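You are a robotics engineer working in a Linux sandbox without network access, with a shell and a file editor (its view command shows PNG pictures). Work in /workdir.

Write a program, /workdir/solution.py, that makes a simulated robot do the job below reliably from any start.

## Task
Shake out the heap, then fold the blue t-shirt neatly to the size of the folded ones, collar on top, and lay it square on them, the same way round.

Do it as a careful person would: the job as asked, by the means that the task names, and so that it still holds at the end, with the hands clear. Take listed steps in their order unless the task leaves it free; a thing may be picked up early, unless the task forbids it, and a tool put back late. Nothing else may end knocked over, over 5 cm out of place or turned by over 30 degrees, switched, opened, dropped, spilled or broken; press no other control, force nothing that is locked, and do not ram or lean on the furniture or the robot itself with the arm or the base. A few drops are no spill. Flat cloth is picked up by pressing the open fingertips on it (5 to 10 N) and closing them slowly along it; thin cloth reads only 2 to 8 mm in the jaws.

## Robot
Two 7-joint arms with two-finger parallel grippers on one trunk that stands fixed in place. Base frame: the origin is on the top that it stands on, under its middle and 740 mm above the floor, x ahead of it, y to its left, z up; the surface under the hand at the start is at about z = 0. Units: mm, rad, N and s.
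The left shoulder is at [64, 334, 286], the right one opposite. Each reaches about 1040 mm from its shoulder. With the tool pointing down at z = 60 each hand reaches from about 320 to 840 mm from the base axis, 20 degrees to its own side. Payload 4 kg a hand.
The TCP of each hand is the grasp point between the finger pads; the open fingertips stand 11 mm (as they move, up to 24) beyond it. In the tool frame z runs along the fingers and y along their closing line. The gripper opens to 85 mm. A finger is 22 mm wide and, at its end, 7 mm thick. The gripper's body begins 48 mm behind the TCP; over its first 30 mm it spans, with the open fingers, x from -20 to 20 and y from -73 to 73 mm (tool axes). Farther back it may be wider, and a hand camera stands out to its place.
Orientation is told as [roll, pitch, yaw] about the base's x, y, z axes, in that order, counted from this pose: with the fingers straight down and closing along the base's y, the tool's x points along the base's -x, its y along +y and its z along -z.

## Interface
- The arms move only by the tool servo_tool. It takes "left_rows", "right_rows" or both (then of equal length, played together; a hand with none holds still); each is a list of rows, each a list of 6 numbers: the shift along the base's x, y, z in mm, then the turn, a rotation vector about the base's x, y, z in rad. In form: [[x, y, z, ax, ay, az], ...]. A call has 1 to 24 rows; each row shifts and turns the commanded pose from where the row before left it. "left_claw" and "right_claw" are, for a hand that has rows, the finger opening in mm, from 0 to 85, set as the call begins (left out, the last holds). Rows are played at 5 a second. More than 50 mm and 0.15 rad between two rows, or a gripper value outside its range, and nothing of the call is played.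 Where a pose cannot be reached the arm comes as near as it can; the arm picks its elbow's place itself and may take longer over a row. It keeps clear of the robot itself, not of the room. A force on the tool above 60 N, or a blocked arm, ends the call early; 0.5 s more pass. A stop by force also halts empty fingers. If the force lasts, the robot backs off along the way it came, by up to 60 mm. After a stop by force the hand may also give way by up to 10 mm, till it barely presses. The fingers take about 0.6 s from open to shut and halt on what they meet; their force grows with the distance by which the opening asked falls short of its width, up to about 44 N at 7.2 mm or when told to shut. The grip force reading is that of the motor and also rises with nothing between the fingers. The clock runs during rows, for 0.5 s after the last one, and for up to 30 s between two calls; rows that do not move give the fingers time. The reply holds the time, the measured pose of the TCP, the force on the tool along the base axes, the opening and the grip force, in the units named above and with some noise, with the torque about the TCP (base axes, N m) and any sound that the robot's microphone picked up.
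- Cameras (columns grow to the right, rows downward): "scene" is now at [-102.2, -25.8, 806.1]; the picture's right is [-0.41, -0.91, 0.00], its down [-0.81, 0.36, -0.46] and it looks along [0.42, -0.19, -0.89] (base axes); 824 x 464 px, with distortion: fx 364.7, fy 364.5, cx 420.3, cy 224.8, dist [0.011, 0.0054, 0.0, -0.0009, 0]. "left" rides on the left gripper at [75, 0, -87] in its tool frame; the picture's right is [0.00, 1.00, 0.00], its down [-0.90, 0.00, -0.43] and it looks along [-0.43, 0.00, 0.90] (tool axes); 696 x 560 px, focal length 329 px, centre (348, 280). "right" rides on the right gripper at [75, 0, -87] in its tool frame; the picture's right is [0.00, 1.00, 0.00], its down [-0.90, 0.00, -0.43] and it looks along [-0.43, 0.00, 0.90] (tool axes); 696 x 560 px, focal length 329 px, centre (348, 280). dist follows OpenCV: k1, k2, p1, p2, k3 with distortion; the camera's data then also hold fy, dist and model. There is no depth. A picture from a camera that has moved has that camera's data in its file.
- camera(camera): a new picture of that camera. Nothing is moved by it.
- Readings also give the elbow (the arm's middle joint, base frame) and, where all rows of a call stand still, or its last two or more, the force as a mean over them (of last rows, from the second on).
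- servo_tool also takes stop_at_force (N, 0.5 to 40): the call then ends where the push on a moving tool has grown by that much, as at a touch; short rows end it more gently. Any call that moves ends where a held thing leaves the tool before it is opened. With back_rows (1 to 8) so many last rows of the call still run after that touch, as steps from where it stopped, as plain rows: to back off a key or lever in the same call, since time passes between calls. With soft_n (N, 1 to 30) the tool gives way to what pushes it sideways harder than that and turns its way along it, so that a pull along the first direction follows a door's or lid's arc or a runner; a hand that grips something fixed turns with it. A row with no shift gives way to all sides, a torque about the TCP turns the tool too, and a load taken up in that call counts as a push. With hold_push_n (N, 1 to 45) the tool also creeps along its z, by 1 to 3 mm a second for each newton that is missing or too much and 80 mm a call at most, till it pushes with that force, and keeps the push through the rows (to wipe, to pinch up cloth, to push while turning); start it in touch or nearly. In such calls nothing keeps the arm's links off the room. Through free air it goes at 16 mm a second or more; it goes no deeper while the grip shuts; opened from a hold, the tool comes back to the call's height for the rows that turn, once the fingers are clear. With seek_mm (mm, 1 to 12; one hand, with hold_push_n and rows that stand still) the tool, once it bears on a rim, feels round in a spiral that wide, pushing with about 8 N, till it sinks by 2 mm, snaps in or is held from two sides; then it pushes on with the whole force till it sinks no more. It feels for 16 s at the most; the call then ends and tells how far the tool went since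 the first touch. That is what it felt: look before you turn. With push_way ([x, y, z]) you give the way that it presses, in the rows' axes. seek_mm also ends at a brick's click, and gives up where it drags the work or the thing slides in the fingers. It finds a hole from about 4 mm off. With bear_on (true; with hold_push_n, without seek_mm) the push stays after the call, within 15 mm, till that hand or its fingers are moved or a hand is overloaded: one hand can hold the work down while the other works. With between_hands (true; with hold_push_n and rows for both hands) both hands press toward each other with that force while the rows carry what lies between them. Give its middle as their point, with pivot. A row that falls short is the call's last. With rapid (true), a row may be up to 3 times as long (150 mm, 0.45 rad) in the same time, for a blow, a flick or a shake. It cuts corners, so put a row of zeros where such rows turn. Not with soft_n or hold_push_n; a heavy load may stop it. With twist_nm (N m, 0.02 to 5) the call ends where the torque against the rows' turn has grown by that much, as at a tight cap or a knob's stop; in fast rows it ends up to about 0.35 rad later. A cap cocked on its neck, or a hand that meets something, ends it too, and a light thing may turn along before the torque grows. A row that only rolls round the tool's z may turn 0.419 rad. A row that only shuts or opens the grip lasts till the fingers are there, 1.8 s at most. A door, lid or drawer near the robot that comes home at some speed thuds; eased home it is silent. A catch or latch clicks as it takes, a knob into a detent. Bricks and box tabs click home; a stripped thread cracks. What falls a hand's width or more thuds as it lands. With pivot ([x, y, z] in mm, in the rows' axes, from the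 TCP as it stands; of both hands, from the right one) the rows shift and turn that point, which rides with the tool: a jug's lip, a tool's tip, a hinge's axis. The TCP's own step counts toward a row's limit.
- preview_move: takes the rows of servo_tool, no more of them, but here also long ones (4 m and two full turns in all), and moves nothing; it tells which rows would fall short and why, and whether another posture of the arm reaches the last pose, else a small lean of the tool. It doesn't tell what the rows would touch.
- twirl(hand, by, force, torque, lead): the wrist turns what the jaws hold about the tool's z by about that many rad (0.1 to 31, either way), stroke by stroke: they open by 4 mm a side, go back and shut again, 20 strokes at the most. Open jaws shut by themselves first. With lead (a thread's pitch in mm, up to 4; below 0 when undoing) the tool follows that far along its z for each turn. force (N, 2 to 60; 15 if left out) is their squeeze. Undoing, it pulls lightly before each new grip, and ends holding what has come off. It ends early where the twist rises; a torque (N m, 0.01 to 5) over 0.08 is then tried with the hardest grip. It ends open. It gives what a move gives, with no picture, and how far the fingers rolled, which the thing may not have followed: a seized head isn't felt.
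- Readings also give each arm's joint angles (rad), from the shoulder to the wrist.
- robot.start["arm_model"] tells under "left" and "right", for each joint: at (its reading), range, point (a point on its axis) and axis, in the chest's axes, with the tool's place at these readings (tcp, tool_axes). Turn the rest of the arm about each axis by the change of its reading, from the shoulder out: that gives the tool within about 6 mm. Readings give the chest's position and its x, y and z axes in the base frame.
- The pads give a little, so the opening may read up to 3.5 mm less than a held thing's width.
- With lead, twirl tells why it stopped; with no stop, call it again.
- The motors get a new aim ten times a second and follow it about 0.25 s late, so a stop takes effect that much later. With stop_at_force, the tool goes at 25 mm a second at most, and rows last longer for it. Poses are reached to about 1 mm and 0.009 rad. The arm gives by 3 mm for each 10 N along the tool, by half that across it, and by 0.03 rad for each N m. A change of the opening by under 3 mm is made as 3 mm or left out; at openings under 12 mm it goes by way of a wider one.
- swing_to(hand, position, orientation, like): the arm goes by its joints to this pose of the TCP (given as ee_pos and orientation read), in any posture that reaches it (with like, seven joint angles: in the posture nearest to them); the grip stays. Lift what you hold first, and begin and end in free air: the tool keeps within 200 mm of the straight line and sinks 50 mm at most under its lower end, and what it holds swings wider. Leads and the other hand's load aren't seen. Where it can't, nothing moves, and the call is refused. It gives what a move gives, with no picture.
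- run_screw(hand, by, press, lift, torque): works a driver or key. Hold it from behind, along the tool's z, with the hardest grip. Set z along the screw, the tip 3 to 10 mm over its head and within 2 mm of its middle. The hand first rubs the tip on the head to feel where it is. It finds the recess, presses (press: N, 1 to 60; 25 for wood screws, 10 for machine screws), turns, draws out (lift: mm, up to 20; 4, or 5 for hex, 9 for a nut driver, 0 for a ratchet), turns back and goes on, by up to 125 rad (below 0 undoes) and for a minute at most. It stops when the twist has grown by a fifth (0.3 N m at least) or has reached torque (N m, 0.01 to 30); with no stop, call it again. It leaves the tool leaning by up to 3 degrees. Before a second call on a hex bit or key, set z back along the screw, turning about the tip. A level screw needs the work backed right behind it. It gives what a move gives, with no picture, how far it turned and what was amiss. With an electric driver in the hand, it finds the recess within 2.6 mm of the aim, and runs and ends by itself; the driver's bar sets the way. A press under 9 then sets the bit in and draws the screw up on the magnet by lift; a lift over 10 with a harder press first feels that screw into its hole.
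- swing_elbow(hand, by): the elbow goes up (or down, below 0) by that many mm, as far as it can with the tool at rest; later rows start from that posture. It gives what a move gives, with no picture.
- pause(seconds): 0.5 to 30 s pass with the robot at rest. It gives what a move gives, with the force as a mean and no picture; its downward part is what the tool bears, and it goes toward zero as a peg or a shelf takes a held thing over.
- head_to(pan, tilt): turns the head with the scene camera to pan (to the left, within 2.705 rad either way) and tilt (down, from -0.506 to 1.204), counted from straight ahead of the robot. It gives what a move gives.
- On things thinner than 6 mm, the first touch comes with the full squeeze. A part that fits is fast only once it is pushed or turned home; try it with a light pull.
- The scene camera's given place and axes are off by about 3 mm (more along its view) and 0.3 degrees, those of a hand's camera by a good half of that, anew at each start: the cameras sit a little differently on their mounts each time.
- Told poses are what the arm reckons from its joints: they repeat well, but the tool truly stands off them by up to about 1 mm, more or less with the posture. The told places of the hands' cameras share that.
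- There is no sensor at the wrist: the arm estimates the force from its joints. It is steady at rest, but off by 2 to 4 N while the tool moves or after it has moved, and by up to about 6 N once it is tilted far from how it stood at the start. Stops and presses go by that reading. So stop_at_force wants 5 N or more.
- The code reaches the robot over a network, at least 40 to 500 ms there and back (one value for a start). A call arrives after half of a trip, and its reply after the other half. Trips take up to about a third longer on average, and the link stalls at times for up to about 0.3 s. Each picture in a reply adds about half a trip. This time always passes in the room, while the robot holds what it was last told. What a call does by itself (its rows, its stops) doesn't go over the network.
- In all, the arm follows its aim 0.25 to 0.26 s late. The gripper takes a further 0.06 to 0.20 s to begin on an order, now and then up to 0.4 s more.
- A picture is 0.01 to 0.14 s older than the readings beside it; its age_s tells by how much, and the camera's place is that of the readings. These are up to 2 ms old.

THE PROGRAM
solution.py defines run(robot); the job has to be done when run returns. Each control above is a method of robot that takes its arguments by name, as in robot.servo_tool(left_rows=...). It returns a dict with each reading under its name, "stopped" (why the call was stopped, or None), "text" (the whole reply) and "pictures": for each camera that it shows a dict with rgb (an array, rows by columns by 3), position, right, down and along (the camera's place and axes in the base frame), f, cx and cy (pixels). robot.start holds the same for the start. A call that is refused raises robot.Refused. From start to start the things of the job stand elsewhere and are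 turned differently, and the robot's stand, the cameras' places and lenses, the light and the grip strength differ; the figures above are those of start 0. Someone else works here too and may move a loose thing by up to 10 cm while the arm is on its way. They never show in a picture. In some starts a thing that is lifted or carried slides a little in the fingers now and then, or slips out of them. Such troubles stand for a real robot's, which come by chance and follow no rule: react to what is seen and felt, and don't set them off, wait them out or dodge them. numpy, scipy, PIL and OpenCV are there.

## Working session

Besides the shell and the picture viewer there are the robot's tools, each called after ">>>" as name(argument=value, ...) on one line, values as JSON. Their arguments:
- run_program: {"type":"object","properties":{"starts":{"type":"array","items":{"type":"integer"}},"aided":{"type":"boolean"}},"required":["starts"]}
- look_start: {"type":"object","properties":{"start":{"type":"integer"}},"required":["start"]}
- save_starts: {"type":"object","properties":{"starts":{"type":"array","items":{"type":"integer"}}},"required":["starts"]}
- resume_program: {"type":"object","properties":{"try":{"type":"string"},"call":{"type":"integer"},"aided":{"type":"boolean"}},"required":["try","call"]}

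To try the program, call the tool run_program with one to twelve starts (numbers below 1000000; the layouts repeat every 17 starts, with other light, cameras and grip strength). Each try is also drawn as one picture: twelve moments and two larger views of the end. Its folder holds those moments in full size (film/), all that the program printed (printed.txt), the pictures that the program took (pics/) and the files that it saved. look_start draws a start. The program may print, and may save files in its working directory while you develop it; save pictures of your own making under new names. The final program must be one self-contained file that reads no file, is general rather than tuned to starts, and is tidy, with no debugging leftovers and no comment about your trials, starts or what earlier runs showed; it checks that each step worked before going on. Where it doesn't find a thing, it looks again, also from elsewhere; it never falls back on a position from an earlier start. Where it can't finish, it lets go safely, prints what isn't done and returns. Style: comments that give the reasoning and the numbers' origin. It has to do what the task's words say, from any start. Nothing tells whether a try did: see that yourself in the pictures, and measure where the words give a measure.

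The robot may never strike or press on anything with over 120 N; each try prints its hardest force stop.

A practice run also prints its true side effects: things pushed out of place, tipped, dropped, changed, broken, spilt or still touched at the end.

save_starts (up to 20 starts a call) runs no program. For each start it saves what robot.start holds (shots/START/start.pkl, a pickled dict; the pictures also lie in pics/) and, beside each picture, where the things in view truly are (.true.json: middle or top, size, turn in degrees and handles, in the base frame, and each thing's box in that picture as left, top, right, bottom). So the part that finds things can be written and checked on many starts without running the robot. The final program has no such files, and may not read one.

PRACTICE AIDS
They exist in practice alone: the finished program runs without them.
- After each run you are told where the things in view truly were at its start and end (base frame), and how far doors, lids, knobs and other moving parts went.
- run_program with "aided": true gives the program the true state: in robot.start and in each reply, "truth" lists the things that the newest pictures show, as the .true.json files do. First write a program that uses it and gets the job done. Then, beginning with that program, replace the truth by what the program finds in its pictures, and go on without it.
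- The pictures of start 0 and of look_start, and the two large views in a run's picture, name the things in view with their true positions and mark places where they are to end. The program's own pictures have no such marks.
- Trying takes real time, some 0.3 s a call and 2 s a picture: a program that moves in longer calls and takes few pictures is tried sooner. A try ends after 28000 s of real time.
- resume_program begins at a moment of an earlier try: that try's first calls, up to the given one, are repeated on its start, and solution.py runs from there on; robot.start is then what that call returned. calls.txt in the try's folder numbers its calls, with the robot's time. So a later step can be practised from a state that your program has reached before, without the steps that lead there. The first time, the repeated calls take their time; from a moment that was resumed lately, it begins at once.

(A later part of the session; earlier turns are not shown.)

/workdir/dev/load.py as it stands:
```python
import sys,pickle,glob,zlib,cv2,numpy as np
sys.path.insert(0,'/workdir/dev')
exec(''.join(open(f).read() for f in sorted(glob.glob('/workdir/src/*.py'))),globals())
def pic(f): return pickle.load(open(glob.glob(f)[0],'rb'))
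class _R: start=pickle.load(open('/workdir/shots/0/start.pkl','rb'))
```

```bash
cd /workdir; ls; wc -l src/*.py dev/*.py; cat src/a_core.py
```

```text
dev
pics
runs
shots
solution.py
src
start0
  314 src/a_core.py
   86 src/b_shape.py
  271 src/c_job.py
   82 dev/base.py
   17 dev/build.py
   16 dev/e1.py
   19 dev/e2.py
   28 dev/e3.py
   23 dev/e4.py
   23 dev/e5.py
   18 dev/e6.py
   21 dev/e7.py
   11 dev/e8.py
   23 dev/e9.py
   48 dev/fake.py
   24 dev/geo.py
   39 dev/kin.py
    5 dev/load.py
   16 dev/show.py
   67 dev/tail.py
   19 dev/top.py
   22 dev/x1.py
   11 dev/x2.py
   12 dev/x3.py
   13 dev/x4.py
   14 dev/x5.py
    2 dev/x6.py
    8 dev/xlib.py
 1252 total
import cv2
import numpy as np
from scipy import ndimage, optimize
from scipy.spatial.transform import Rotation

HANDS = ('left', 'right')
OTHER = {'left': 'right', 'right': 'left'}
SIDE = {'left': 1.0, 'right': -1.0}
UP = np.array([0.0, 0.0, 1.0])
LEVEL_TOOL = np.diag([-1.0, 1.0, -1.0])
ELBOW_UP = [-0.5, 0.5, -0.5, 1.5, -0.3, 1.3, 1.6]
EMPTY = 0.6


class Trouble(Exception):
    """A step did not work; the shirt has to be put down and looked at again."""


def unit(v):
    v = np.asarray(v, float)
    return v / np.linalg.norm(v)


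def at(xy, z):
    return np.array([xy[0], xy[1], z], float)


def frame(fingers, camera):
    z = unit(fingers)
    x = unit(np.asarray(camera, float) - z * np.dot(camera, z))
    return np.stack([x, np.cross(z, x), z], 1)


def heading(angle):
    return np.array([np.cos(angle), np.sin(angle)])


def bearing(way):
    return np.degrees(np.arctan2(way[1], way[0]))


def downward(azimuth, tilt=0.0):
    """Fingers down, camera on the side of azimuth, wrist leaning away from that side (degrees)."""
    side = at(heading(np.radians(azimuth)), 0)
    return frame(np.sin(np.radians(tilt)) * side - np.cos(np.radians(tilt)) * UP, side)


def inward(hand, tilt, ahead=0.0):
    """Camera toward the other arm; the wrist leans outward by tilt and away from the robot by ahead (degrees)."""
    lean = np.tan(np.radians([ahead, SIDE[hand] * tilt]))
    return frame(-at(lean, 1), [0, -SIDE[hand], 0])


def between(a, b):
    return np.r_[b[0] - a[0], Rotation.from_matrix(b[1] @ a[1].T).as_rotvec()]


def subdivide(paths, step, turn=0.13):
    """Cuts the hands' paths into equally many rows. A pose without an orientation keeps the one before."""
    lines = {hand: path[:1] for hand, path in paths.items()}
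    for poses in list(zip(*paths.values()))[1:]:
        legs = {}
        for hand, (p, r) in zip(paths, poses):
            legs[hand] = between(lines[hand][-1], (np.asarray(p, float), lines[hand][-1][1] if r is None else r))
        count = max(max(np.linalg.norm(d[:3]) / step, np.linalg.norm(d[3:]) / turn) for d in legs.values())
        count = max(1, int(np.ceil(count)))
        for hand, leg in legs.items():
            p, r = lines[hand][-1]
            lines[hand] += [(p + k * leg[:3], Rotation.from_rotvec(k * leg[3:]).as_matrix() @ r)
                            for k in np.arange(1, count + 1) / count]
    return lines


def lean_table():
    angle, around = np.meshgrid(np.radians(np.arange(0, 80, 1.5)), np.radians(np.arange(0, 360, 15)), indexing='ij')
    return Rotation.from_rotvec((angle[..., None] * np.dstack([np.cos(around), np.sin(around), 0 * around])).reshape(-1, 3))


LEANS = lean_table().as_matrix()


class Arms:
    def __init__(self, robot):
        self.robot = robot
        self.last = robot.start
        self.aim = {h: self.pose(h) for h in HANDS}
        self.holding = set()
        model = robot.start['arm_model']
        self.shoulder = {h: np.add(model[h]['point'][1], robot.start['chest position']) for h in HANDS}
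        chain = model['left']['point'][1::2] + [model['left']['tcp']]
        self.links = np.linalg.norm(np.diff(chain, axis=0), axis=1)

    def pose(self, hand):
        turn = Rotation.from_euler('xyz', self.last[hand + '_orientation']).as_matrix()
        return np.array(self.last[hand + '_ee_pos'], float), turn @ LEVEL_TOOL

    def place(self, hand):
        return self.pose(hand)[0]

    def has_cloth(self, hand):
        return self.last[hand + '_opening'] > EMPTY

    def check_hold(self):
        for hand in self.holding:
            if not self.has_cloth(hand):
                raise Trouble(f'the cloth left the {hand} hand')

    def reachable(self, hand, place, turns):
        """The first of these orientations in which the arm gets to the place with its elbow up."""
        upper, fore, tool = self.links
        fingers = turns[:, :, 2]
        line = place - tool * fingers - self.shoulder[hand]
        reach = np.linalg.norm(line, axis=1, keepdims=True)
        along = line / reach
        up = UP - along * along[:, 2:]
        up /= np.linalg.norm(up, axis=1, keepdims=True)
        part = (reach ** 2 + upper ** 2 - fore ** 2) / (2 * reach)
        forearm = (line - part * along - np.sqrt(np.maximum(upper ** 2 - part ** 2, 0)) * up) / fore
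        fits = (reach[:, 0] > 295) & (reach[:, 0] < 705) & ((forearm * fingers).sum(1) > np.cos(1.92))
        if not fits.any():
            raise Trouble(f'{place.round()} is out of the {hand} arm\'s reach')
        return turns[np.argmax(fits)]

    def commanded(self, hand):
        (p, r), (q, s) = self.pose(hand), self.aim[hand]
        near = np.linalg.norm(p - q) < 5 and Rotation.from_matrix(r @ s.T).magnitude() < 0.03
        return (q, s) if near else (p, r)

    def move(self, paths, claw=None, step=45.0, slack=15.0, **options):
        poses = subdivide({h: [self.commanded(h)] + path for h, path in paths.items()}, step)
        poses = {h: line[:1] + [(p, self.reachable(h, p, r @ LEANS)) for p, r in line[1:]] for h, line in poses.items()}
        poses = subdivide(poses, step + 1, 0.148)
        if claw is not None:
            options.update({hand + '_claw': claw for hand in paths})
        for first in range(0, len(next(iter(poses.values()))) - 1, 24):
            parts = {h: line[first:first + 25] for h, line in poses.items()}
            rows = {h + '_rows': [between(a, b).tolist() for a, b in zip(part, part[1:])] for h, part in parts.items()}
            self.last = self.robot.servo_tool(**rows, **options)
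            self.aim.update({h: part[-1] for h, part in parts.items()})
            if self.last['stopped']:
                raise Trouble(f'a move was stopped: {self.last["stopped"]}')
            self.check_hold()
            for hand in paths:
                if np.linalg.norm(self.place(hand) - self.aim[hand][0]) > slack:
                    raise Trouble(f'the {hand} hand fell short of {self.aim[hand][0].round()}')

    def go(self, hand, place, turn=None, **options):
        self.move({hand: [(place, turn)]}, **options)

    def still(self, hands, count, claw=None, **options):
        options.update({hand + '_rows': [[0.0] * 6] * count for hand in hands})
        if claw is not None:
            options.update({hand + '_claw': claw for hand in hands})
        self.last = self.robot.servo_tool(**options)

    def close(self, hand):
        self.still([hand], 1, claw=0)
        if self.has_cloth(hand):
            self.holding.add(hand)
        return hand in self.holding

    def open(self, hands, claw):
        self.holding -= set(hands)
        self.still(hands, 1, claw=claw)

    def upright(self, hand, spot, azimuth):
        """How to stand over a spot with both fingertips level and the camera about at azimuth (degrees)."""
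        options = sorted(((yaw, tilt) for yaw in range(-90, 91, 15) for tilt in range(-45, 46, 3)),
                         key=lambda o: abs(o[0]) + abs(o[1] - 9))
        turns = np.array([downward(azimuth + yaw, tilt) for yaw, tilt in options])
        return self.reachable(hand, at(spot, 26), turns)

    def pinch(self, spots, claw=32, push=6):
        """Takes flat cloth at hand: (place, azimuth of the camera)."""
        hands = list(spots)
        turns = {h: self.upright(h, p, azimuth) for h, (p, azimuth) in spots.items()}
        self.move({h: [(at(p, 110), turns[h]), (at(p, 60), turns[h]), (at(p, 42), turns[h]), (at(p, 28), turns[h])]
                   for h, (p, _) in spots.items()}, claw=claw)
        self.still(hands, 3, hold_push_n=push, push_way=[0, 0, -1])
        self.still(hands, 3, claw=0, hold_push_n=push, push_way=[0, 0, -1])
        self.holding |= set(hands)
        self.check_hold()

    def wait(self, seconds):
        self.last = self.robot.pause(seconds=seconds)
        self.check_hold()

    def swing(self, hand, place, turn):
        turn = self.reachable(hand, place, turn @ LEANS)
        angles = Rotation.from_matrix(turn @ LEVEL_TOOL).as_euler('xyz')
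        self.last = self.robot.swing_to(hand=hand, position=[float(v) for v in place],
                                        orientation=angles.tolist(), like=ELBOW_UP)
        self.aim[hand] = (np.asarray(place, float), turn)


def disc(radius):
    return cv2.getStructuringElement(cv2.MORPH_ELLIPSE, (2 * radius + 1, 2 * radius + 1))


def opened(mask, radius):
    return cv2.morphologyEx(mask.astype(np.uint8), cv2.MORPH_OPEN, disc(radius)) > 0


def closed(mask, radius):
    return cv2.morphologyEx(mask.astype(np.uint8), cv2.MORPH_CLOSE, disc(radius)) > 0


def blobs(mask, least):
    labels, count = ndimage.label(mask)
    sizes = np.bincount(labels.ravel())[1:]
    return [labels == k + 1 for k in np.argsort(-sizes) if sizes[k] >= least]


SHIRT_STEP = np.array([0.18, 0.355])
CELL = 2.0
CORNER = np.array([-60.0, -640.0])
PLAN = CORNER + CELL * np.moveaxis(np.mgrid[0:400, 0:720], 0, -1)
X, Y = PLAN[..., 0], PLAN[..., 1]


def lookup(plan, points, outside=0.0):
    cells = np.moveaxis((np.asarray(points) - CORNER) / CELL, -1, 0)
    return ndimage.map_coordinates(plan.astype(np.float32), cells, order=1, cval=outside)


def grown(mask, mm):
    return ndimage.distance_transform_edt(~mask) * CELL <= mm


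class View:
    def __init__(self, picture, table_hue=None):
        self.picture = picture
        self.origin = np.array(picture['position'], float)
        self.axes = np.array([picture['right'], picture['down'], picture['along']], float)
        light = np.log(cv2.GaussianBlur(picture['rgb'].astype(np.float32), (0, 0), 1.0) + 4)
        self.light = light.mean(2)
        self.hue = np.stack([light[..., 1] - light[..., 0], light[..., 2] - light[..., 1]], -1)
        if table_hue is not None:
            self.shade(table_hue)

    def shade(self, table_hue):
        green, blue = np.moveaxis(self.hue - table_hue.astype(np.float32), -1, 0)
        self.blue = np.minimum(green + blue - SHIRT_STEP.sum() / 2, np.minimum(green + 0.04, blue - 0.1) * 2)
        self.table = (np.abs(green) < 0.11) & (np.abs(blue) < 0.12)

    def pixels(self, points):
        p = self.picture
        x, y, depth = np.moveaxis((points - self.origin) @ self.axes.T, -1, 0)
        x, y = x / np.maximum(depth, 1.0), y / np.maximum(depth, 1.0)
        if p.get('dist') is not None:
            k1, k2, p1, p2, k3 = p['dist']
            r = np.minimum(x * x + y * y, 4.0)
            x, y = x * k + 2 * p1 * x * y + p2 * (r + 2 * x * x), y * k + p1 * (r + 2 * y * y) + 2 * p2 * x * y
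        u = np.where(depth > 1, p['cx'] + p['f'] * x, -1e4)
        return u, p['cy'] + p.get('fy', p['f']) * y, depth

    def sample(self, image, points, outside):
        u, v, _ = self.pixels(points)
        return ndimage.map_coordinates(image.astype(np.float32), [v, u], order=1, cval=outside)

    def plan(self, image, z=0.0, outside=0.0):
        return self.sample(image, np.dstack([PLAN, np.full(X.shape, z)]), outside)

    def cloth(self):
        return ndimage.binary_fill_holes(closed(opened(self.blue > 0, 1), 2))

    def hanging(self):
        """The cloth that comes into the picture from above."""
        cloth = self.cloth()
        top = np.zeros_like(cloth)
        top[:3] = cloth[:3]
        return ndimage.binary_propagation(top, mask=cloth)

    def off(self, mask, points):
        gap = self.sample(ndimage.distance_transform_edt(~mask), points, 1e3)
        return gap * self.pixels(points)[2] / self.picture['f']

    def printed(self):
        """The print: whatever is ringed by the shirt's blue and is lighter than it."""
        cloth = self.cloth()
        if not cloth.any():
            return cloth
        return cloth & (self.blue < -0.05) & (self.light > np.median(self.light[cloth]) + 0.15)


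class Eyes:
    def __init__(self, robot):
        self.robot = robot
        self.table_hue = {}
        self.head = None

    def look(self, camera):
        return View(self.robot.camera(camera=camera)['pictures'][camera], self.table_hue.get(camera))

    def scene(self, pan, tilt):
        if self.head != (pan, tilt):
            self.robot.head_to(pan=pan, tilt=tilt)
            self.head = (pan, tilt)
        return self.look('scene')

    def calibrate(self, camera, view, table):
        u, v, _ = view.pixels(np.c_[PLAN[table], np.zeros(table.sum())])
        rows, columns = view.light.shape
        free = rows if camera == 'scene' else 0.55 * rows
        seen = (u >= 0) & (u < columns) & (v >= 0) & (v < free)
        hues = view.hue[v[seen].astype(int), u[seen].astype(int)]
        hue = np.median(hues, 0)
        for _ in range(3):
            hue = np.median(hues[np.abs(hues - hue).max(1) < 0.12], 0)
        self.table_hue[camera] = hue
        view.shade(hue)
```

```bash
cd /workdir; cat src/b_shape.py; cat src/c_job.py
```

```text
# Half of the flat shirt's outline: across from the middle, and down from the collar's corners.
OUTLINE = np.array([[0, 15], [30, 12], [57, 0], [155, 49], [215, 88], [272, 134], [209, 225], [168, 205],
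                    [163, 478], [0, 478]], float)
LENGTH = OUTLINE[-1, 1]
SLEEVE_GRIP = np.array([196.0, 92.0])
HEM_GRIP = np.array([155.0, 470.0])


def box_of(mask):
    (x, y), (a, b), angle = cv2.minAreaRect(PLAN[mask].astype(np.float32))
    return np.array([x, y]), np.array([a, b]), np.radians(angle)


def area(mask):
    return mask.sum() * CELL ** 2


def depth_in(mask):
    """Signed distance from the mask's edge in mm, above zero inside."""
    inside, outside = ndimage.distance_transform_edt(mask), ndimage.distance_transform_edt(~mask)
    return CELL * np.where(mask, inside - 0.5, 0.5 - outside)


def corner(mask, way, inset):
    """A point on the mask, inset from its edge, as far as it gets in the direction way."""
    points = PLAN[depth_in(mask) >= inset]
    if not len(points):
        raise Trouble('no cloth where a corner should be')
    reach = points @ unit(way)
    return points[reach > reach.max() - 2].mean(0)


class Axes:
    """A shirt's own frame on the table: u across it, v from the collar to the hem."""

    def __init__(self, origin, angle):
        self.origin, self.angle = np.asarray(origin, float), angle
        self.u, self.v = heading(angle), heading(angle - np.pi / 2)

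    def out(self, points):
        return self.origin + np.asarray(points, float) @ np.array([self.u, self.v])

    def into(self, points):
        return (np.asarray(points, float) - self.origin) @ np.array([self.u, self.v]).T


def along_line(corners, step=6.0):
    parts = [np.linspace(a, b, max(2, int(np.linalg.norm(b - a) / step)), endpoint=False)
             for a, b in zip(corners[:-1], corners[1:])]
    return np.concatenate(parts)


def top_edge(side):
    """The outline from one shoulder over the collar and round the sleeve on that side (1 or -1) of u."""
    return along_line(np.concatenate([[[-105, 24]], OUTLINE[2:0:-1] * [-1, 1], OUTLINE[:7]]) * [side, 1])


COLLAR_EDGE = along_line(np.concatenate([[[-140, 42]], OUTLINE[2:0:-1] * [-1, 1], OUTLINE[:3], [[95, 19]]]), 3.0)
NEAR_EDGE = along_line(np.array([[-167, 250], [-163, LENGTH], [60, LENGTH]]))


def fit_edge(mask, points, angles, necks):
    """Lays points of the outline along the mask's edge. Gives their frame and how far each one misses it."""
    depth = depth_in(mask)
    inner = points + 12 * (np.array([0, 150]) - points) / np.linalg.norm([0, 150] - points, axis=1, keepdims=True)
    necks = PLAN[::2, ::2][((np.abs(depth) < 5) & necks)[::2, ::2]]
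    if not len(necks):
        raise Trouble('the collar is not seen')
    found = []
    for angle in np.radians(angles):
        turned = Axes([0, 0], angle)
        origins = necks - turned.out(OUTLINE[0])
        miss = np.minimum(np.abs(lookup(depth, origins[:, None] + turned.out(points), -99)), 15).mean(1)
        miss += 15 * (lookup(depth, origins[:, None] + turned.out(inner), -99) < 0).mean(1)
        found.append((miss.min(), *origins[miss.argmin()], 100 * angle))
    rough = np.array(min(found)[1:])

    def placed(shift):
        return Axes((rough + shift)[:2], (rough + shift)[2] / 100)

    def misses(shift):
        return lookup(depth, placed(shift).out(points), -99)
    shift = optimize.least_squares(misses, np.ones(3), loss='cauchy', f_scale=3, diff_step=0.1).x
    return placed(shift), misses(shift)


AT_TABLE = (-0.2, 1.05)
AT_HANGING = (-0.15, 0.7)
PARK = {'left': np.array([470.0, 330.0, 330.0]), 'right': np.array([470.0, -480.0, 330.0])}


class Job:
    def __init__(self, robot):
        self.robot = robot
        self.arms = Arms(robot)
        self.eyes = Eyes(robot)
        self.width, self.length = 212.0, 242.0

    def park(self, hands=HANDS):
        for hand in hands:
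            self.arms.swing(hand, PARK[hand], inward(hand, 20))

    def survey(self):
        self.park()
        view = self.eyes.scene(*AT_TABLE)
        self.eyes.calibrate('scene', view, (X > 50) & (X < 480) & (Y > -350))
        top = blobs(opened(view.plan(view.table) > 0.5, 3), 5000)[0]
        for hand in HANDS:
            self.eyes.calibrate(hand, self.eyes.look(hand), opened(top, 8))
        self.far = np.percentile(np.where(top, X, -1e3).max(0)[top.any(0)], 70)
        self.right = np.percentile(np.where(top, Y, 1e3).min(1)[top.any(1)], 30)
        things = blobs(self.cloth_plan(view, 25), 2500)
        fill = [t.sum() * CELL ** 2 / box_of(t)[1].prod() for t in things]
        self.pile = things[int(np.argmax(fill))]
        print('table', self.far, self.right, 'fill', np.round(fill, 2), [box_of(t) for t in things])

    def cloth_plan(self, view, z):
        blue = opened(view.plan(view.blue, z, -1) > 0, 2)
        return ndimage.binary_fill_holes(closed(blue, 2)) & (Y > self.right - 80) & (X < self.far + 180)

    def shirt_plan(self, view, z=4.0):
        found = blobs(opened(self.cloth_plan(view, z) & ~grown(self.pile, 22), 3), 1000)
        if not found:
            raise Trouble('the shirt is not seen')
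        return found[0]

    def pick_heap(self):
        arms, hand = self.arms, 'left'
        turn = frame([0.1, -0.5, -0.85], UP)
        depth = ndimage.distance_transform_edt(self.shirt_plan(self.eyes.scene(*AT_TABLE), 50))
        spot = PLAN[depth > 0.8 * depth.max()].mean(0)
        arms.go(hand, at(spot, 100) - 200 * turn[:, 2], turn, claw=50)
        for z in (100, 65, 35):
            arms.go(hand, at(spot, z), claw=50)
            if arms.close(hand):
                arms.go(hand, at(spot, 250))
                return hand
            arms.open([hand], 50)
        raise Trouble('the fingers closed on nothing')

    def hang_pose(self, hand, ahead=0.45):
        return np.array([min(400.0, self.far - 120), -40.0, 860.0]), frame([ahead, -0.87 * SIDE[hand], -0.2], UP)

    def shake(self, way):
        rows = [(k * np.r_[way, 0, 0, 0]).tolist() for k in (-1, 0, 1, 0, -1, 0, 1, 0)]
        self.arms.last = self.robot.servo_tool(rapid=True, **{h + '_rows': rows for h in self.arms.holding})
        self.arms.check_hold()

    def lowest_tip(self, views, top):
        points = np.moveaxis(np.mgrid[-170:171:4, -170:171:4, -620:-150:3], 0, -1).reshape(-1, 3) + top
        for view, cloth, margin in views:
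            points = points[view.off(cloth, points) < margin]
        if len(points) < 50:
            raise Trouble('the hanging shirt is not seen')
        low = np.sort(points[:, 2])[5]
        lowest = points[points[:, 2] <= low + 3.5]
        seed = lowest[np.argmin(np.linalg.norm(lowest - lowest.mean(0), axis=1))]
        tip = points[(points[:, 2] < low + 10) & (np.linalg.norm(points[:, :2] - seed[:2], axis=1) < 35)]
        print('tip', tip.mean(0).round(), low, 'spread', np.ptp(tip, axis=0), len(tip))
        return at(tip.mean(0), low + 2)

    def take_lowest(self, holder, depth):
        arms, eyes, free = self.arms, self.eyes, OTHER[holder]
        top, out = arms.place(holder), np.array([0, SIDE[free], 0])
        views = []

        def look_from(place):
            arms.go(free, place - 62 * UP, frame(0.15 * UP - out, UP), claw=85)
            view = eyes.look(free)
            views.insert(0, (view, view.hanging(), 1.5))
        view = eyes.scene(*AT_HANGING)
        sheet = np.moveaxis(np.mgrid[0:1, -100:101:5, -620:-150:4], 0, -1).reshape(-1, 3) + top
        seen = sheet[view.off(view.hanging(), sheet) < 1]
        if len(seen) < 20:
            raise Trouble('the hanging shirt is not seen')
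        for ahead in (130, -30):
            look_from(at(top, np.sort(seen[:, 2])[3] + 20) + 250 * out + [ahead, 0, 0])
        view = eyes.scene(*AT_HANGING)
        views.append((view, view.cloth(), 8))
        look_from(self.lowest_tip(views, top) + 130 * out)
        tip = self.lowest_tip(views, top)
        turn = frame(0.3 * UP - out, UP)
        grasp = tip + depth * UP + 3 * turn[:, 2]
        arms.move({free: [(grasp - 90 * turn[:, 2], turn), (grasp, turn)]}, step=30)
        if not arms.close(free):
            arms.open([free], 85)
            arms.go(free, grasp + 150 * out)
            return None
        return np.linalg.norm(top - grasp)

    def wait_pose(self, hand):
        return at(self.hang_pose(hand)[0], 420) + [100, SIDE[hand] * 290, 0], frame([0.2, -SIDE[hand], 0], UP)

    def hand_over(self, old, length):
        arms, new = self.arms, OTHER[old]
        span = max(0.7 * length, 200)
        level = at(self.hang_pose(new)[0], 620) + [0, SIDE[new] * 0.3 * span, 0]
        aside = level + [0, SIDE[old] * span, -40]
        arms.move({new: [(level, frame([0.2, -SIDE[new], -0.2], UP))],
                   old: [(aside, frame([0.4, -SIDE[old], -0.5], UP))]})
        self.hang_from(new)

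    def hang_from(self, holder):
        arms, free = self.arms, OTHER[holder]
        if free in arms.holding:
            arms.open([free], 85)
            place, turn = arms.pose(free)
            arms.go(free, place - 70 * turn[:, 2])
        arms.move({holder: [self.hang_pose(holder)], free: [self.wait_pose(free)]})

    def shake_out(self, holder):
        """Hand over hand to the lowest tip, until two opposite tips are held."""
        misses = 0
        for _ in range(8):
            self.shake([0, 0, 90])
            length = self.take_lowest(holder, 10 + 6 * min(misses, 2))
            print('length', length)
            if length is None:
                misses += 1
                self.arms.go(holder, *self.hang_pose(holder, (0.45, 1.4, 0.0)[misses % 3]))
            elif length > 440:
                return length
            else:
                self.hand_over(holder, length)
                holder, misses = OTHER[holder], 0
        raise Trouble('the shirt stays tangled')

    def lay_diagonal(self, span):
        arms = self.arms
        left = np.clip(Y[self.pile].min() - 30, self.right + span - 50, self.right + span + 20)

        def both(x, z, tilt, ahead=0):
            return {'left': [([x, left, max(z, 80)], inward('left', tilt, ahead))],
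                    'right': [([x, left - span, z], inward('right', tilt, ahead))]}
        arms.move(both(420, 500, 55))
        self.shake([0, 0, 70])
        end = self.far - 85
        start = max(end - 330, 200)
        legs = both(start, 380, 45, 15), both(start + 50, 270, 40), both(end, 40, 35)
        arms.move({h: sum((leg[h] for leg in legs), []) for h in HANDS})
        self.let_go(['left'], 50)
        self.park(['left'])

    def take_sleeve(self):
        """The left hand pinches the laid shirt's free sleeve. Says whether the right one holds the hem."""
        shirt = self.shirt_plan(self.eyes.scene(*AT_TABLE))
        fits = []
        for side in (1, -1):
            axes, misses = fit_edge(shirt, top_edge(side), 90 + side * np.arange(10, 80, 4), X < self.far)
            fits.append((np.mean(np.abs(misses) < 6), side, axes))
        share, side, axes = max(fits)
        print('diagonal', share, side, axes.origin, np.degrees(axes.angle), area(shirt))
        if share > 0.7:
            spot = axes.out(SLEEVE_GRIP * [side, 1])
            azimuth = bearing(side * (axes.out([155 * side, 49]) - axes.out([215 * side, 88])))
        else:
            spot, azimuth = corner(shirt & (Y > self.right + 6), [-1, 0], 12), -90
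        self.arms.pinch({'left': (spot, azimuth)})
        self.arms.go('left', at(spot, 150))
        return share > 0.7 and side < 0 and area(shirt) > 80000

    def hold_side(self):
        """Holds the shirt up by sleeve and hem; says whether its back is toward the robot."""
        arms = self.arms
        arms.move({'left': [([400, -50, 400], inward('left', 35)), ([400, 30, 570], inward('left', 45))],
                   'right': [([430, -380, 380], inward('right', 30)), ([400, -345, 535], inward('right', 40))]})
        self.shake([0, 0, 60])
        view = self.eyes.scene(*AT_HANGING)
        sheet = np.moveaxis(np.mgrid[400:401, -300:60:4, 200:500:4], 0, -1).reshape(-1, 3)
        printed = (view.sample(view.printed(), sheet, 0) > 0.5).sum() * 16
        print('printed', printed)
        return printed < 1000

    def lay_open(self):
        arms = self.arms
        middle = self.far - 25 - self.width / 2
        collar = min(Y[self.pile].min() - 15, self.right + LENGTH + 35)
        sleeve, hem = collar - SLEEVE_GRIP[1], collar - HEM_GRIP[1]
        # x and z of the sleeve hand, then of the hem hand
        stations = [(130, 530, 195, 495), (135, 475, 195, 440), (190, 440, 205, 400), (290, 340, 250, 300),
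                    (middle + SLEEVE_GRIP[0] - 30, 40, middle + HEM_GRIP[0] - 30, 40)]
        paths = {h: [] for h in HANDS}
        for k, (xl, zl, xr, zr) in enumerate(stations):
            share = k / (len(stations) - 1)
            paths['left'].append(([xl, sleeve, zl], inward('left', 40 - 20 * share, 10 - 20 * share)))
            paths['right'].append(([xr, hem, zr], inward('right', 35 - 25 * share, 25 - 35 * share)))
        arms.move(paths)
        for _ in range(3):
            shirt = self.shirt_plan(self.eyes.scene(*AT_TABLE))
            near_neck = np.linalg.norm(PLAN - [middle - 10, collar - 25], axis=2) < 65
            axes, misses = fit_edge(shirt, np.r_[COLLAR_EDGE, NEAR_EDGE], np.arange(-16, 17, 4), near_neck)
            room = self.far - 20 - max(axes.out([[self.width / 2, 0], [self.width / 2, LENGTH]])[:, 0])
            print('laid', axes.origin, np.degrees(axes.angle), 'room', room, 'collar', np.mean(np.abs(misses[:len(COLLAR_EDGE)]) < 6),
                  'near', misses[len(COLLAR_EDGE):][::5].round())
            if room < 12:
                break
            arms.move({h: [(arms.place(h) + [room, 0, 0], None)] for h in HANDS})
        return axes if room > -15 and np.mean(np.abs(misses[len(COLLAR_EDGE):]) < 30) > 0.9 else None

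    def fold_path(self, hand, axes, line, length, turns):
        """Carries the held point over the fold line u = line, to lie that length beyond it."""
        u, v = axes.into(self.arms.place(hand)[:2])
        land = line - np.sign(line) * (length - 6)
        arc = [(0.25, 0.5), (0.5, 0.62), (0.75, 0.5), (1.0, 0.0)]
        return [(at(axes.out([u + k * (land - u), v]), 34 + lift * length), turns(k)) for k, lift in arc]

    def fold_far_side(self, axes):
        arms, line = self.arms, self.width / 2
        grips = {'left': SLEEVE_GRIP[0], 'right': HEM_GRIP[0]}
        arms.move({h: self.fold_path(h, axes, line, grips[h] - line, lambda k: inward(h, 15, -10 + 25 * k)) for h in HANDS})
        self.eyes.scene(*AT_TABLE)
        self.let_go(HANDS)
        return axes

    def let_go(self, hands, claw=28):
        arms = self.arms
        arms.open(hands, claw)
        arms.move({h: [(arms.place(h) - 30 * arms.pose(h)[1][:, 2], None), (arms.place(h) + 130 * UP, None)]
                   for h in hands})

    def fold_near_side(self, axes):
        arms, line = self.arms, -self.width / 2
        view = self.eyes.scene(*AT_TABLE)
        shirt = self.shirt_plan(view) & (Y > self.right + 4)
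        v = axes.into(PLAN)[..., 1]
        spots = {'left': corner(shirt & (v < 260), -axes.u - 0.3 * axes.v, 13),
                 'right': corner(shirt & (v > 300), -axes.u + axes.v, 13)}
        print('near', spots, [axes.into(p) for p in spots.values()])
        arms.pinch({h: (spots[h], bearing(SIDE[h] * axes.v)) for h in HANDS})
        turns = {h: arms.pose(h)[1] for h in HANDS}
        over = Rotation.from_rotvec(at(axes.v, 0) * np.radians(20))
        arms.move({h: self.fold_path(h, axes, line, line - axes.into(spots[h])[0],
                                     lambda k: Rotation.from_rotvec(k * over.as_rotvec()).as_matrix() @ turns[h]) for h in HANDS})
        self.eyes.scene(*AT_TABLE)
        self.let_go(HANDS)
        self.park()
        self.eyes.scene(*AT_TABLE)

    def open_out(self, holder):
        for _ in range(4):
            self.hang_from(holder)
            self.lay_diagonal(self.shake_out(holder))
            holder = 'left'
            if self.take_sleeve():
                self.hold_side()
                axes = self.lay_open()
                if axes is not None:
                    return axes
                self.hold_side()
        raise Trouble('the shirt would not come round')


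def run(robot):
    job = Job(robot)
    job.survey()
    axes = job.open_out(job.pick_heap())
    job.fold_near_side(job.fold_far_side(axes))
```

```bash
cd /workdir; cat dev/fake.py; echo ------; cat dev/tail.py; echo -----; cat dev/build.py; echo ----; cat dev/stages.txt; echo ----; cat /tmp/t.py
```

```text
# kinematic stand-in for the robot: checks reach along the rows
exec(open('/workdir/dev/load.py').read())
import kin
np.set_printoptions(precision=1,suppress=True,linewidth=200)
class Fake:
    Refused=RuntimeError
    def __init__(s,start=0):
        s.start=pickle.load(open(f'/workdir/shots/{start}/start.pkl','rb')); s.A={h:kin.Arm(s.start,h) for h in HANDS}
        s.q={h:np.array(s.start[h+'_joint angles']) for h in HANDS}; s.t=0; s.verbose=True
    def rep(s):
        r={'stopped':None,'time_s':s.t}
        for h in HANDS:
            t,R,_,_=s.A[h].fk(s.q[h]); r[h+'_ee_pos']=t; r[h+'_orientation']=Rotation.from_matrix(R@LEVEL_TOOL).as_euler('xyz'); r[h+'_opening']=3; r[h+'_mean force']=[0,0,0]
        return r
    def swivel(s,h):
        t,R,P,_=s.A[h].fk(s.q[h]); S,E,W=P[1],P[3],P[5]; n=unit(W-S); up=unit(UP-n*n[2])
        return np.degrees(np.arctan2((E-S)@np.cross(up,n),(E-S)@up))
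    def gap(s):
        pts={}
        for h in HANDS:
            t,R,P,_=s.A[h].fk(s.q[h]); pts[h]=np.concatenate([np.linspace(P[0],P[1],5),np.linspace(P[1],P[3],10),np.linspace(P[3],P[5],10),np.linspace(P[5],t-70*R[:,2],8),[t+R@[75,0,-87]]])
        return np.linalg.norm(pts['left'][:,None]-pts['right'][None],axis=2).min()
    def servo_tool(s,**k):
        hs=[h for h in HANDS if h+'_rows' in k]; n=len(k[hs[0]+'_rows']); s.t+=0.2*n+0.8; assert n<=24
        pose={h:s.A[h].fk(s.q[h])[:2] for h in hs}; worst={h:0 for h in hs}; lim={h:np.zeros(7) for h in hs}; gap=1e3
        for i in range(n):
            for h in hs:
                row=np.array(k[h+'_rows'][i]); f=3 if k.get('rapid') else 1
                assert np.linalg.norm(row[:3])<=50*f and np.linalg.norm(row[3:])<=0.15*f,row
                pose[h]=(pose[h][0]+row[:3],Rotation.from_rotvec(row[3:]).as_matrix()@pose[h][1])
                s.q[h],e=kin.ik(s.A[h],*pose[h],s.q[h]); worst[h]=max(worst[h],e); lim[h]=np.maximum(lim[h],np.abs(s.q[h])/s.A[h].rng[:,1])
            gap=min(gap,s.gap())
        for h in hs:
            bad=worst[h]>0.01 or lim[h].max()>0.985 or gap<125
            if s.verbose or bad: print('  ',h[0],n,pose[h][0].round(),'fingers',(pose[h][1][:,2]*100).round(),'q',s.q[h],'sw %.0f gap %.0f'%(s.swivel(h),gap),'LIMIT %s e %.2f'%(np.flatnonzero(lim[h]>0.985)+1,worst[h]) if bad else '')
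        return s.rep()
    def swing_to(s,hand,position,orientation,like):
        R=Rotation.from_euler('xyz',orientation).as_matrix()@LEVEL_TOOL; rg=np.random.default_rng(0); out=[]
        for i in range(12):
            q,e=kin.ik(s.A[hand],np.array(position),R,np.array(like)+(i>0)*rg.normal(0,0.6,7))
            if e<1e-3: out.append(q)
        s.q[hand]=min(out,key=lambda q:np.linalg.norm(q-like)); s.t+=3
        if s.verbose: print('   swing',hand[0],np.round(position),s.q[hand],'sw %.0f'%s.swivel(hand))
        return s.rep()
    def pause(s,seconds): return s.rep()
    def head_to(s,**k): return s.rep()
def load_state(job,f):
    st=pickle.loads(zlib.decompress(open(glob.glob(f)[0],'rb').read())); job.__dict__.update(st['job']); job.eyes.table_hue=st['hue']; return st
------

# ---------------- development wrapper ----------------
import time as _time, pickle as _pickle, base64 as _b64, traceback as _tb, zlib as _zlib
_LOG=open('log.txt','w',buffering=1); _print=print; _T0=_time.time()
np.set_printoptions(precision=1,suppress=True,linewidth=200)
def print(*a): _print(*a,file=_LOG)
class Proxy:
    def __init__(s,r,n0): s._r=r; s.start=r.start; s.Refused=r.Refused; s.n=n0; s.truth=None; s.last=r.start; s.stage=''
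    def __getattr__(s,name):
        f=getattr(s._r,name)
        def call(**kw):
            s.n+=1
            try: rep=f(**kw)
            except s.Refused as e:
                print('#%d'%s.n,name,'REFUSED',e); raise
            if 'left_ee_pos' in rep: s.last=rep
            nrows=max([len(v) for k,v in kw.items() if k.endswith('_rows')]+[0])
            print('#%d'%s.n,name,'t',rep.get('time_s'),'real %.0f'%(_time.time()-_T0),{k:(v if not isinstance(v,list) else np.round(v,2).tolist()) for k,v in kw.items() if not k.endswith('_rows')},nrows,'STOP %s'%rep['stopped'] if rep.get('stopped') else '')
            for h in('left','right'):
                if h+'_ee_pos' in rep and (h+'_rows' in kw or kw.get('hand')==h): print('     ',h[0],rep[h+'_ee_pos'],'F',rep.get(h+'_mean force') or rep[h+'_ft_force'],'op',rep[h+'_opening'],rep[h+'_grip_force'],np.round(rep[h+'_joint angles'],1).tolist())
            for l in rep['text'].split('\n'):
                if not l.startswith(('left_','right_','chest','head','time_s','truth','taken','left joints','right joints')) and l.strip(): print('      >>',l[:260])
            for t in rep.get('truth') or []:
                if t['name']=='blue t-shirt':
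                    s.truth=t
                    if name=='camera': print('      truth',t['own_corners'],t['neck'],t['lies_open'],t['top_z'])
            for c,p in (rep.get('pictures') or {}).items():
                _pickle.dump(dict(p,truth=s.truth,alltruth=rep.get('truth'),tag=s.stage,hands={h:(s.last[h+'_ee_pos'],s.last[h+'_orientation']) for h in('left','right')}),open('p%03d_%s.pkl'%(s.n,c),'wb'))
            return rep
        return call
def _state(job):
    return dict(job={k:v for k,v in job.__dict__.items() if k not in('robot','arms','eyes')},hue=job.eyes.table_hue,head=job.eyes.head,holding=job.arms.holding,aim=job.arms.aim)
def _wrap(name):
    f=getattr(Job,name)
    def g(self,*a,**k):
        r=self.robot; print('== %s @%d'%(name,r.n),[x for x in a if isinstance(x,(str,float,int))]); old=r.stage; r.stage=name
        try: open('s%03d_%s.st'%(r.n,name),'wb').write(_zlib.compress(_pickle.dumps(dict(_state(self),args=[('AXES',x.origin,x.angle) if isinstance(x,Axes) else x for x in a],kw=k))))
        except Exception as e: print('no state',e)
        try: return f(self,*a,**k)
        finally: r.stage=old
    setattr(Job,name,g)
for _n in STAGES:
    if hasattr(Job,_n): _wrap(_n)
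_run=run
def run(robot):
    global START
    r=Proxy(robot,0); job=None
    try:
        if not STATES and 'experiment' not in globals(): _run(r)
        else:
            st={}
            if STATES:
                first=robot.start
                if 'left_ee_pos' not in first: first=r.pause(seconds=0.5)
                r.start=r.last=dict(first,**MODEL)
                def miss(s):
                    aim=_pickle.loads(_zlib.decompress(_b64.b64decode(s[3])))['aim']
                    return abs(s[0]-first['time_s'])+sum(np.abs(aim[h][0]-first[h+'_ee_pos']).sum() for h in HANDS)/10
                t,n,START,blob=min(STATES,key=miss); r.n+=n; print('resumed',t,n,START,first['time_s'])
                st=_pickle.loads(_zlib.decompress(_b64.b64decode(blob)))
            job=Job(r)
            if st: job.__dict__.update(st['job']); job.eyes.table_hue=st['hue']; job.eyes.head=st['head']; job.arms.holding=st['holding']; job.arms.aim=st['aim']
            experiment(job,*[Axes(*x[1:]) if isinstance(x,tuple) and x[0]=='AXES' else x for x in st.get('args',())])
    except Exception:
        print(_tb.format_exc()); _print(_tb.format_exc()[-300:])
    if job is not None: open('s%03d_end.st'%r.n,'wb').write(_zlib.compress(_pickle.dumps(dict(_state(job),args=(),kw={}))))
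    _print('calls',r.n,'t',r.last.get('time_s'),'real %.0f'%(_time.time()-_T0))
-----
import sys,glob,base64,re,os
# build.py [experiment.py] [state.st ...]
src=''.join(open(f).read() for f in sorted(glob.glob('/workdir/src/*.py')))
exp=''; states=[]
for a in sys.argv[1:]:
    if a.endswith('.py'): exp+=open(a).read()
    if a.endswith('.st'):
        n=int(os.path.basename(a)[1:].split('_')[0]); t=0; d=os.path.dirname(a)
        for l in open(d+'/log.txt'):
            m=re.match(r'#(\d+) \w+ t ([\d.]+)',l)
            if m and int(m[1])<=n: t=float(m[2])
        states.append((t,n,int(d.split('start')[1]),base64.b64encode(open(a,'rb').read()).decode())); print(a,t,n)
stages=open('/workdir/dev/stages.txt').read().split()
import pickle
st=pickle.load(open('/workdir/shots/0/start.pkl','rb'))
out=src+'\n'+exp+'\nSTAGES=%r\nSTATES=%r\nMODEL=%r\n'%(stages,states,{k:st[k] for k in('arm_model','chest position')})+open('/workdir/dev/tail.py').read()
open('/workdir/solution.py','w').write(out); compile(out,'s','exec'); print('built')
----
survey pick_heap take_lowest hand_over lay_diagonal take_sleeve hold_side lay_open fold_far_side fold_near_side----
exec(open('/workdir/dev/fake.py').read())
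for far,right,ymin in ((552,-434,64),(500,-380,262),(508,-374,130)):
    print('----',far)
    job=Job(Fake()); job.robot.verbose=False; load_state(job,'/workdir/runs/019_start6/s129*'); job.far,job.right=far,right; job.pile=(Y>ymin)&(Y<ymin+200)&(X>200)&(X<400)
    job.park(); a=job.arms
    a.go('left',[230,-200,250],frame([0.1,-0.5,-0.85],UP)); job.hang_from('left')
    for holder,z in (('left',560),('right',300),('left',280)):
        free=OTHER[holder]; out=np.array([0,SIDE[free],0]); top=a.place(holder)
        for p in (at(top,z)+250*out+[130,0,0],at(top,z)+250*out+[-30,0,0],at(top,z)+130*out): a.go(free,p-62*UP,frame(0.15*UP-out,UP))
        print(a.pose(free)[1][:,2]*100)
        turn=frame(0.3*UP-out,UP); a.move({free:[(at(top,z)-90*turn[:,2],turn),(at(top,z),turn)]}); a.holding=set(HANDS)
        if z>280: job.hand_over(holder,860-z)
    for k in (1.4,0): a.go('left',*job.hang_pose('left',k))
    job.lay_diagonal(560)
    for spot,az in (([250,-130],-100),([230,-170],-70)):
        a.pinch({'left':(np.array(spot),az)}); print(a.pose('left')[1][:,2]*100,bearing(a.pose('left')[1][:,0])); a.go('left',at(spot,150))
    job.eyes.scene=lambda *a:View(pic('/workdir/runs/021_start12/p088*'),job.eyes.table_hue['scene'])
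    job.hold_side(); 
    try: job.lay_open()
    except Trouble as e: print(e)
    ax=Axes([far-130,min(ymin-15,right+513)],0); job.fold_far_side(ax)
    spots={'left':ax.out([-250,134]),'right':ax.out([-150,465])}
    a.pinch({h: (spots[h], bearing(SIDE[h] * ax.v)) for h in HANDS}); print([(a.place(h),a.pose(h)[1][:,2]*100,bearing(a.pose(h)[1][:,0])) for h in HANDS])
```

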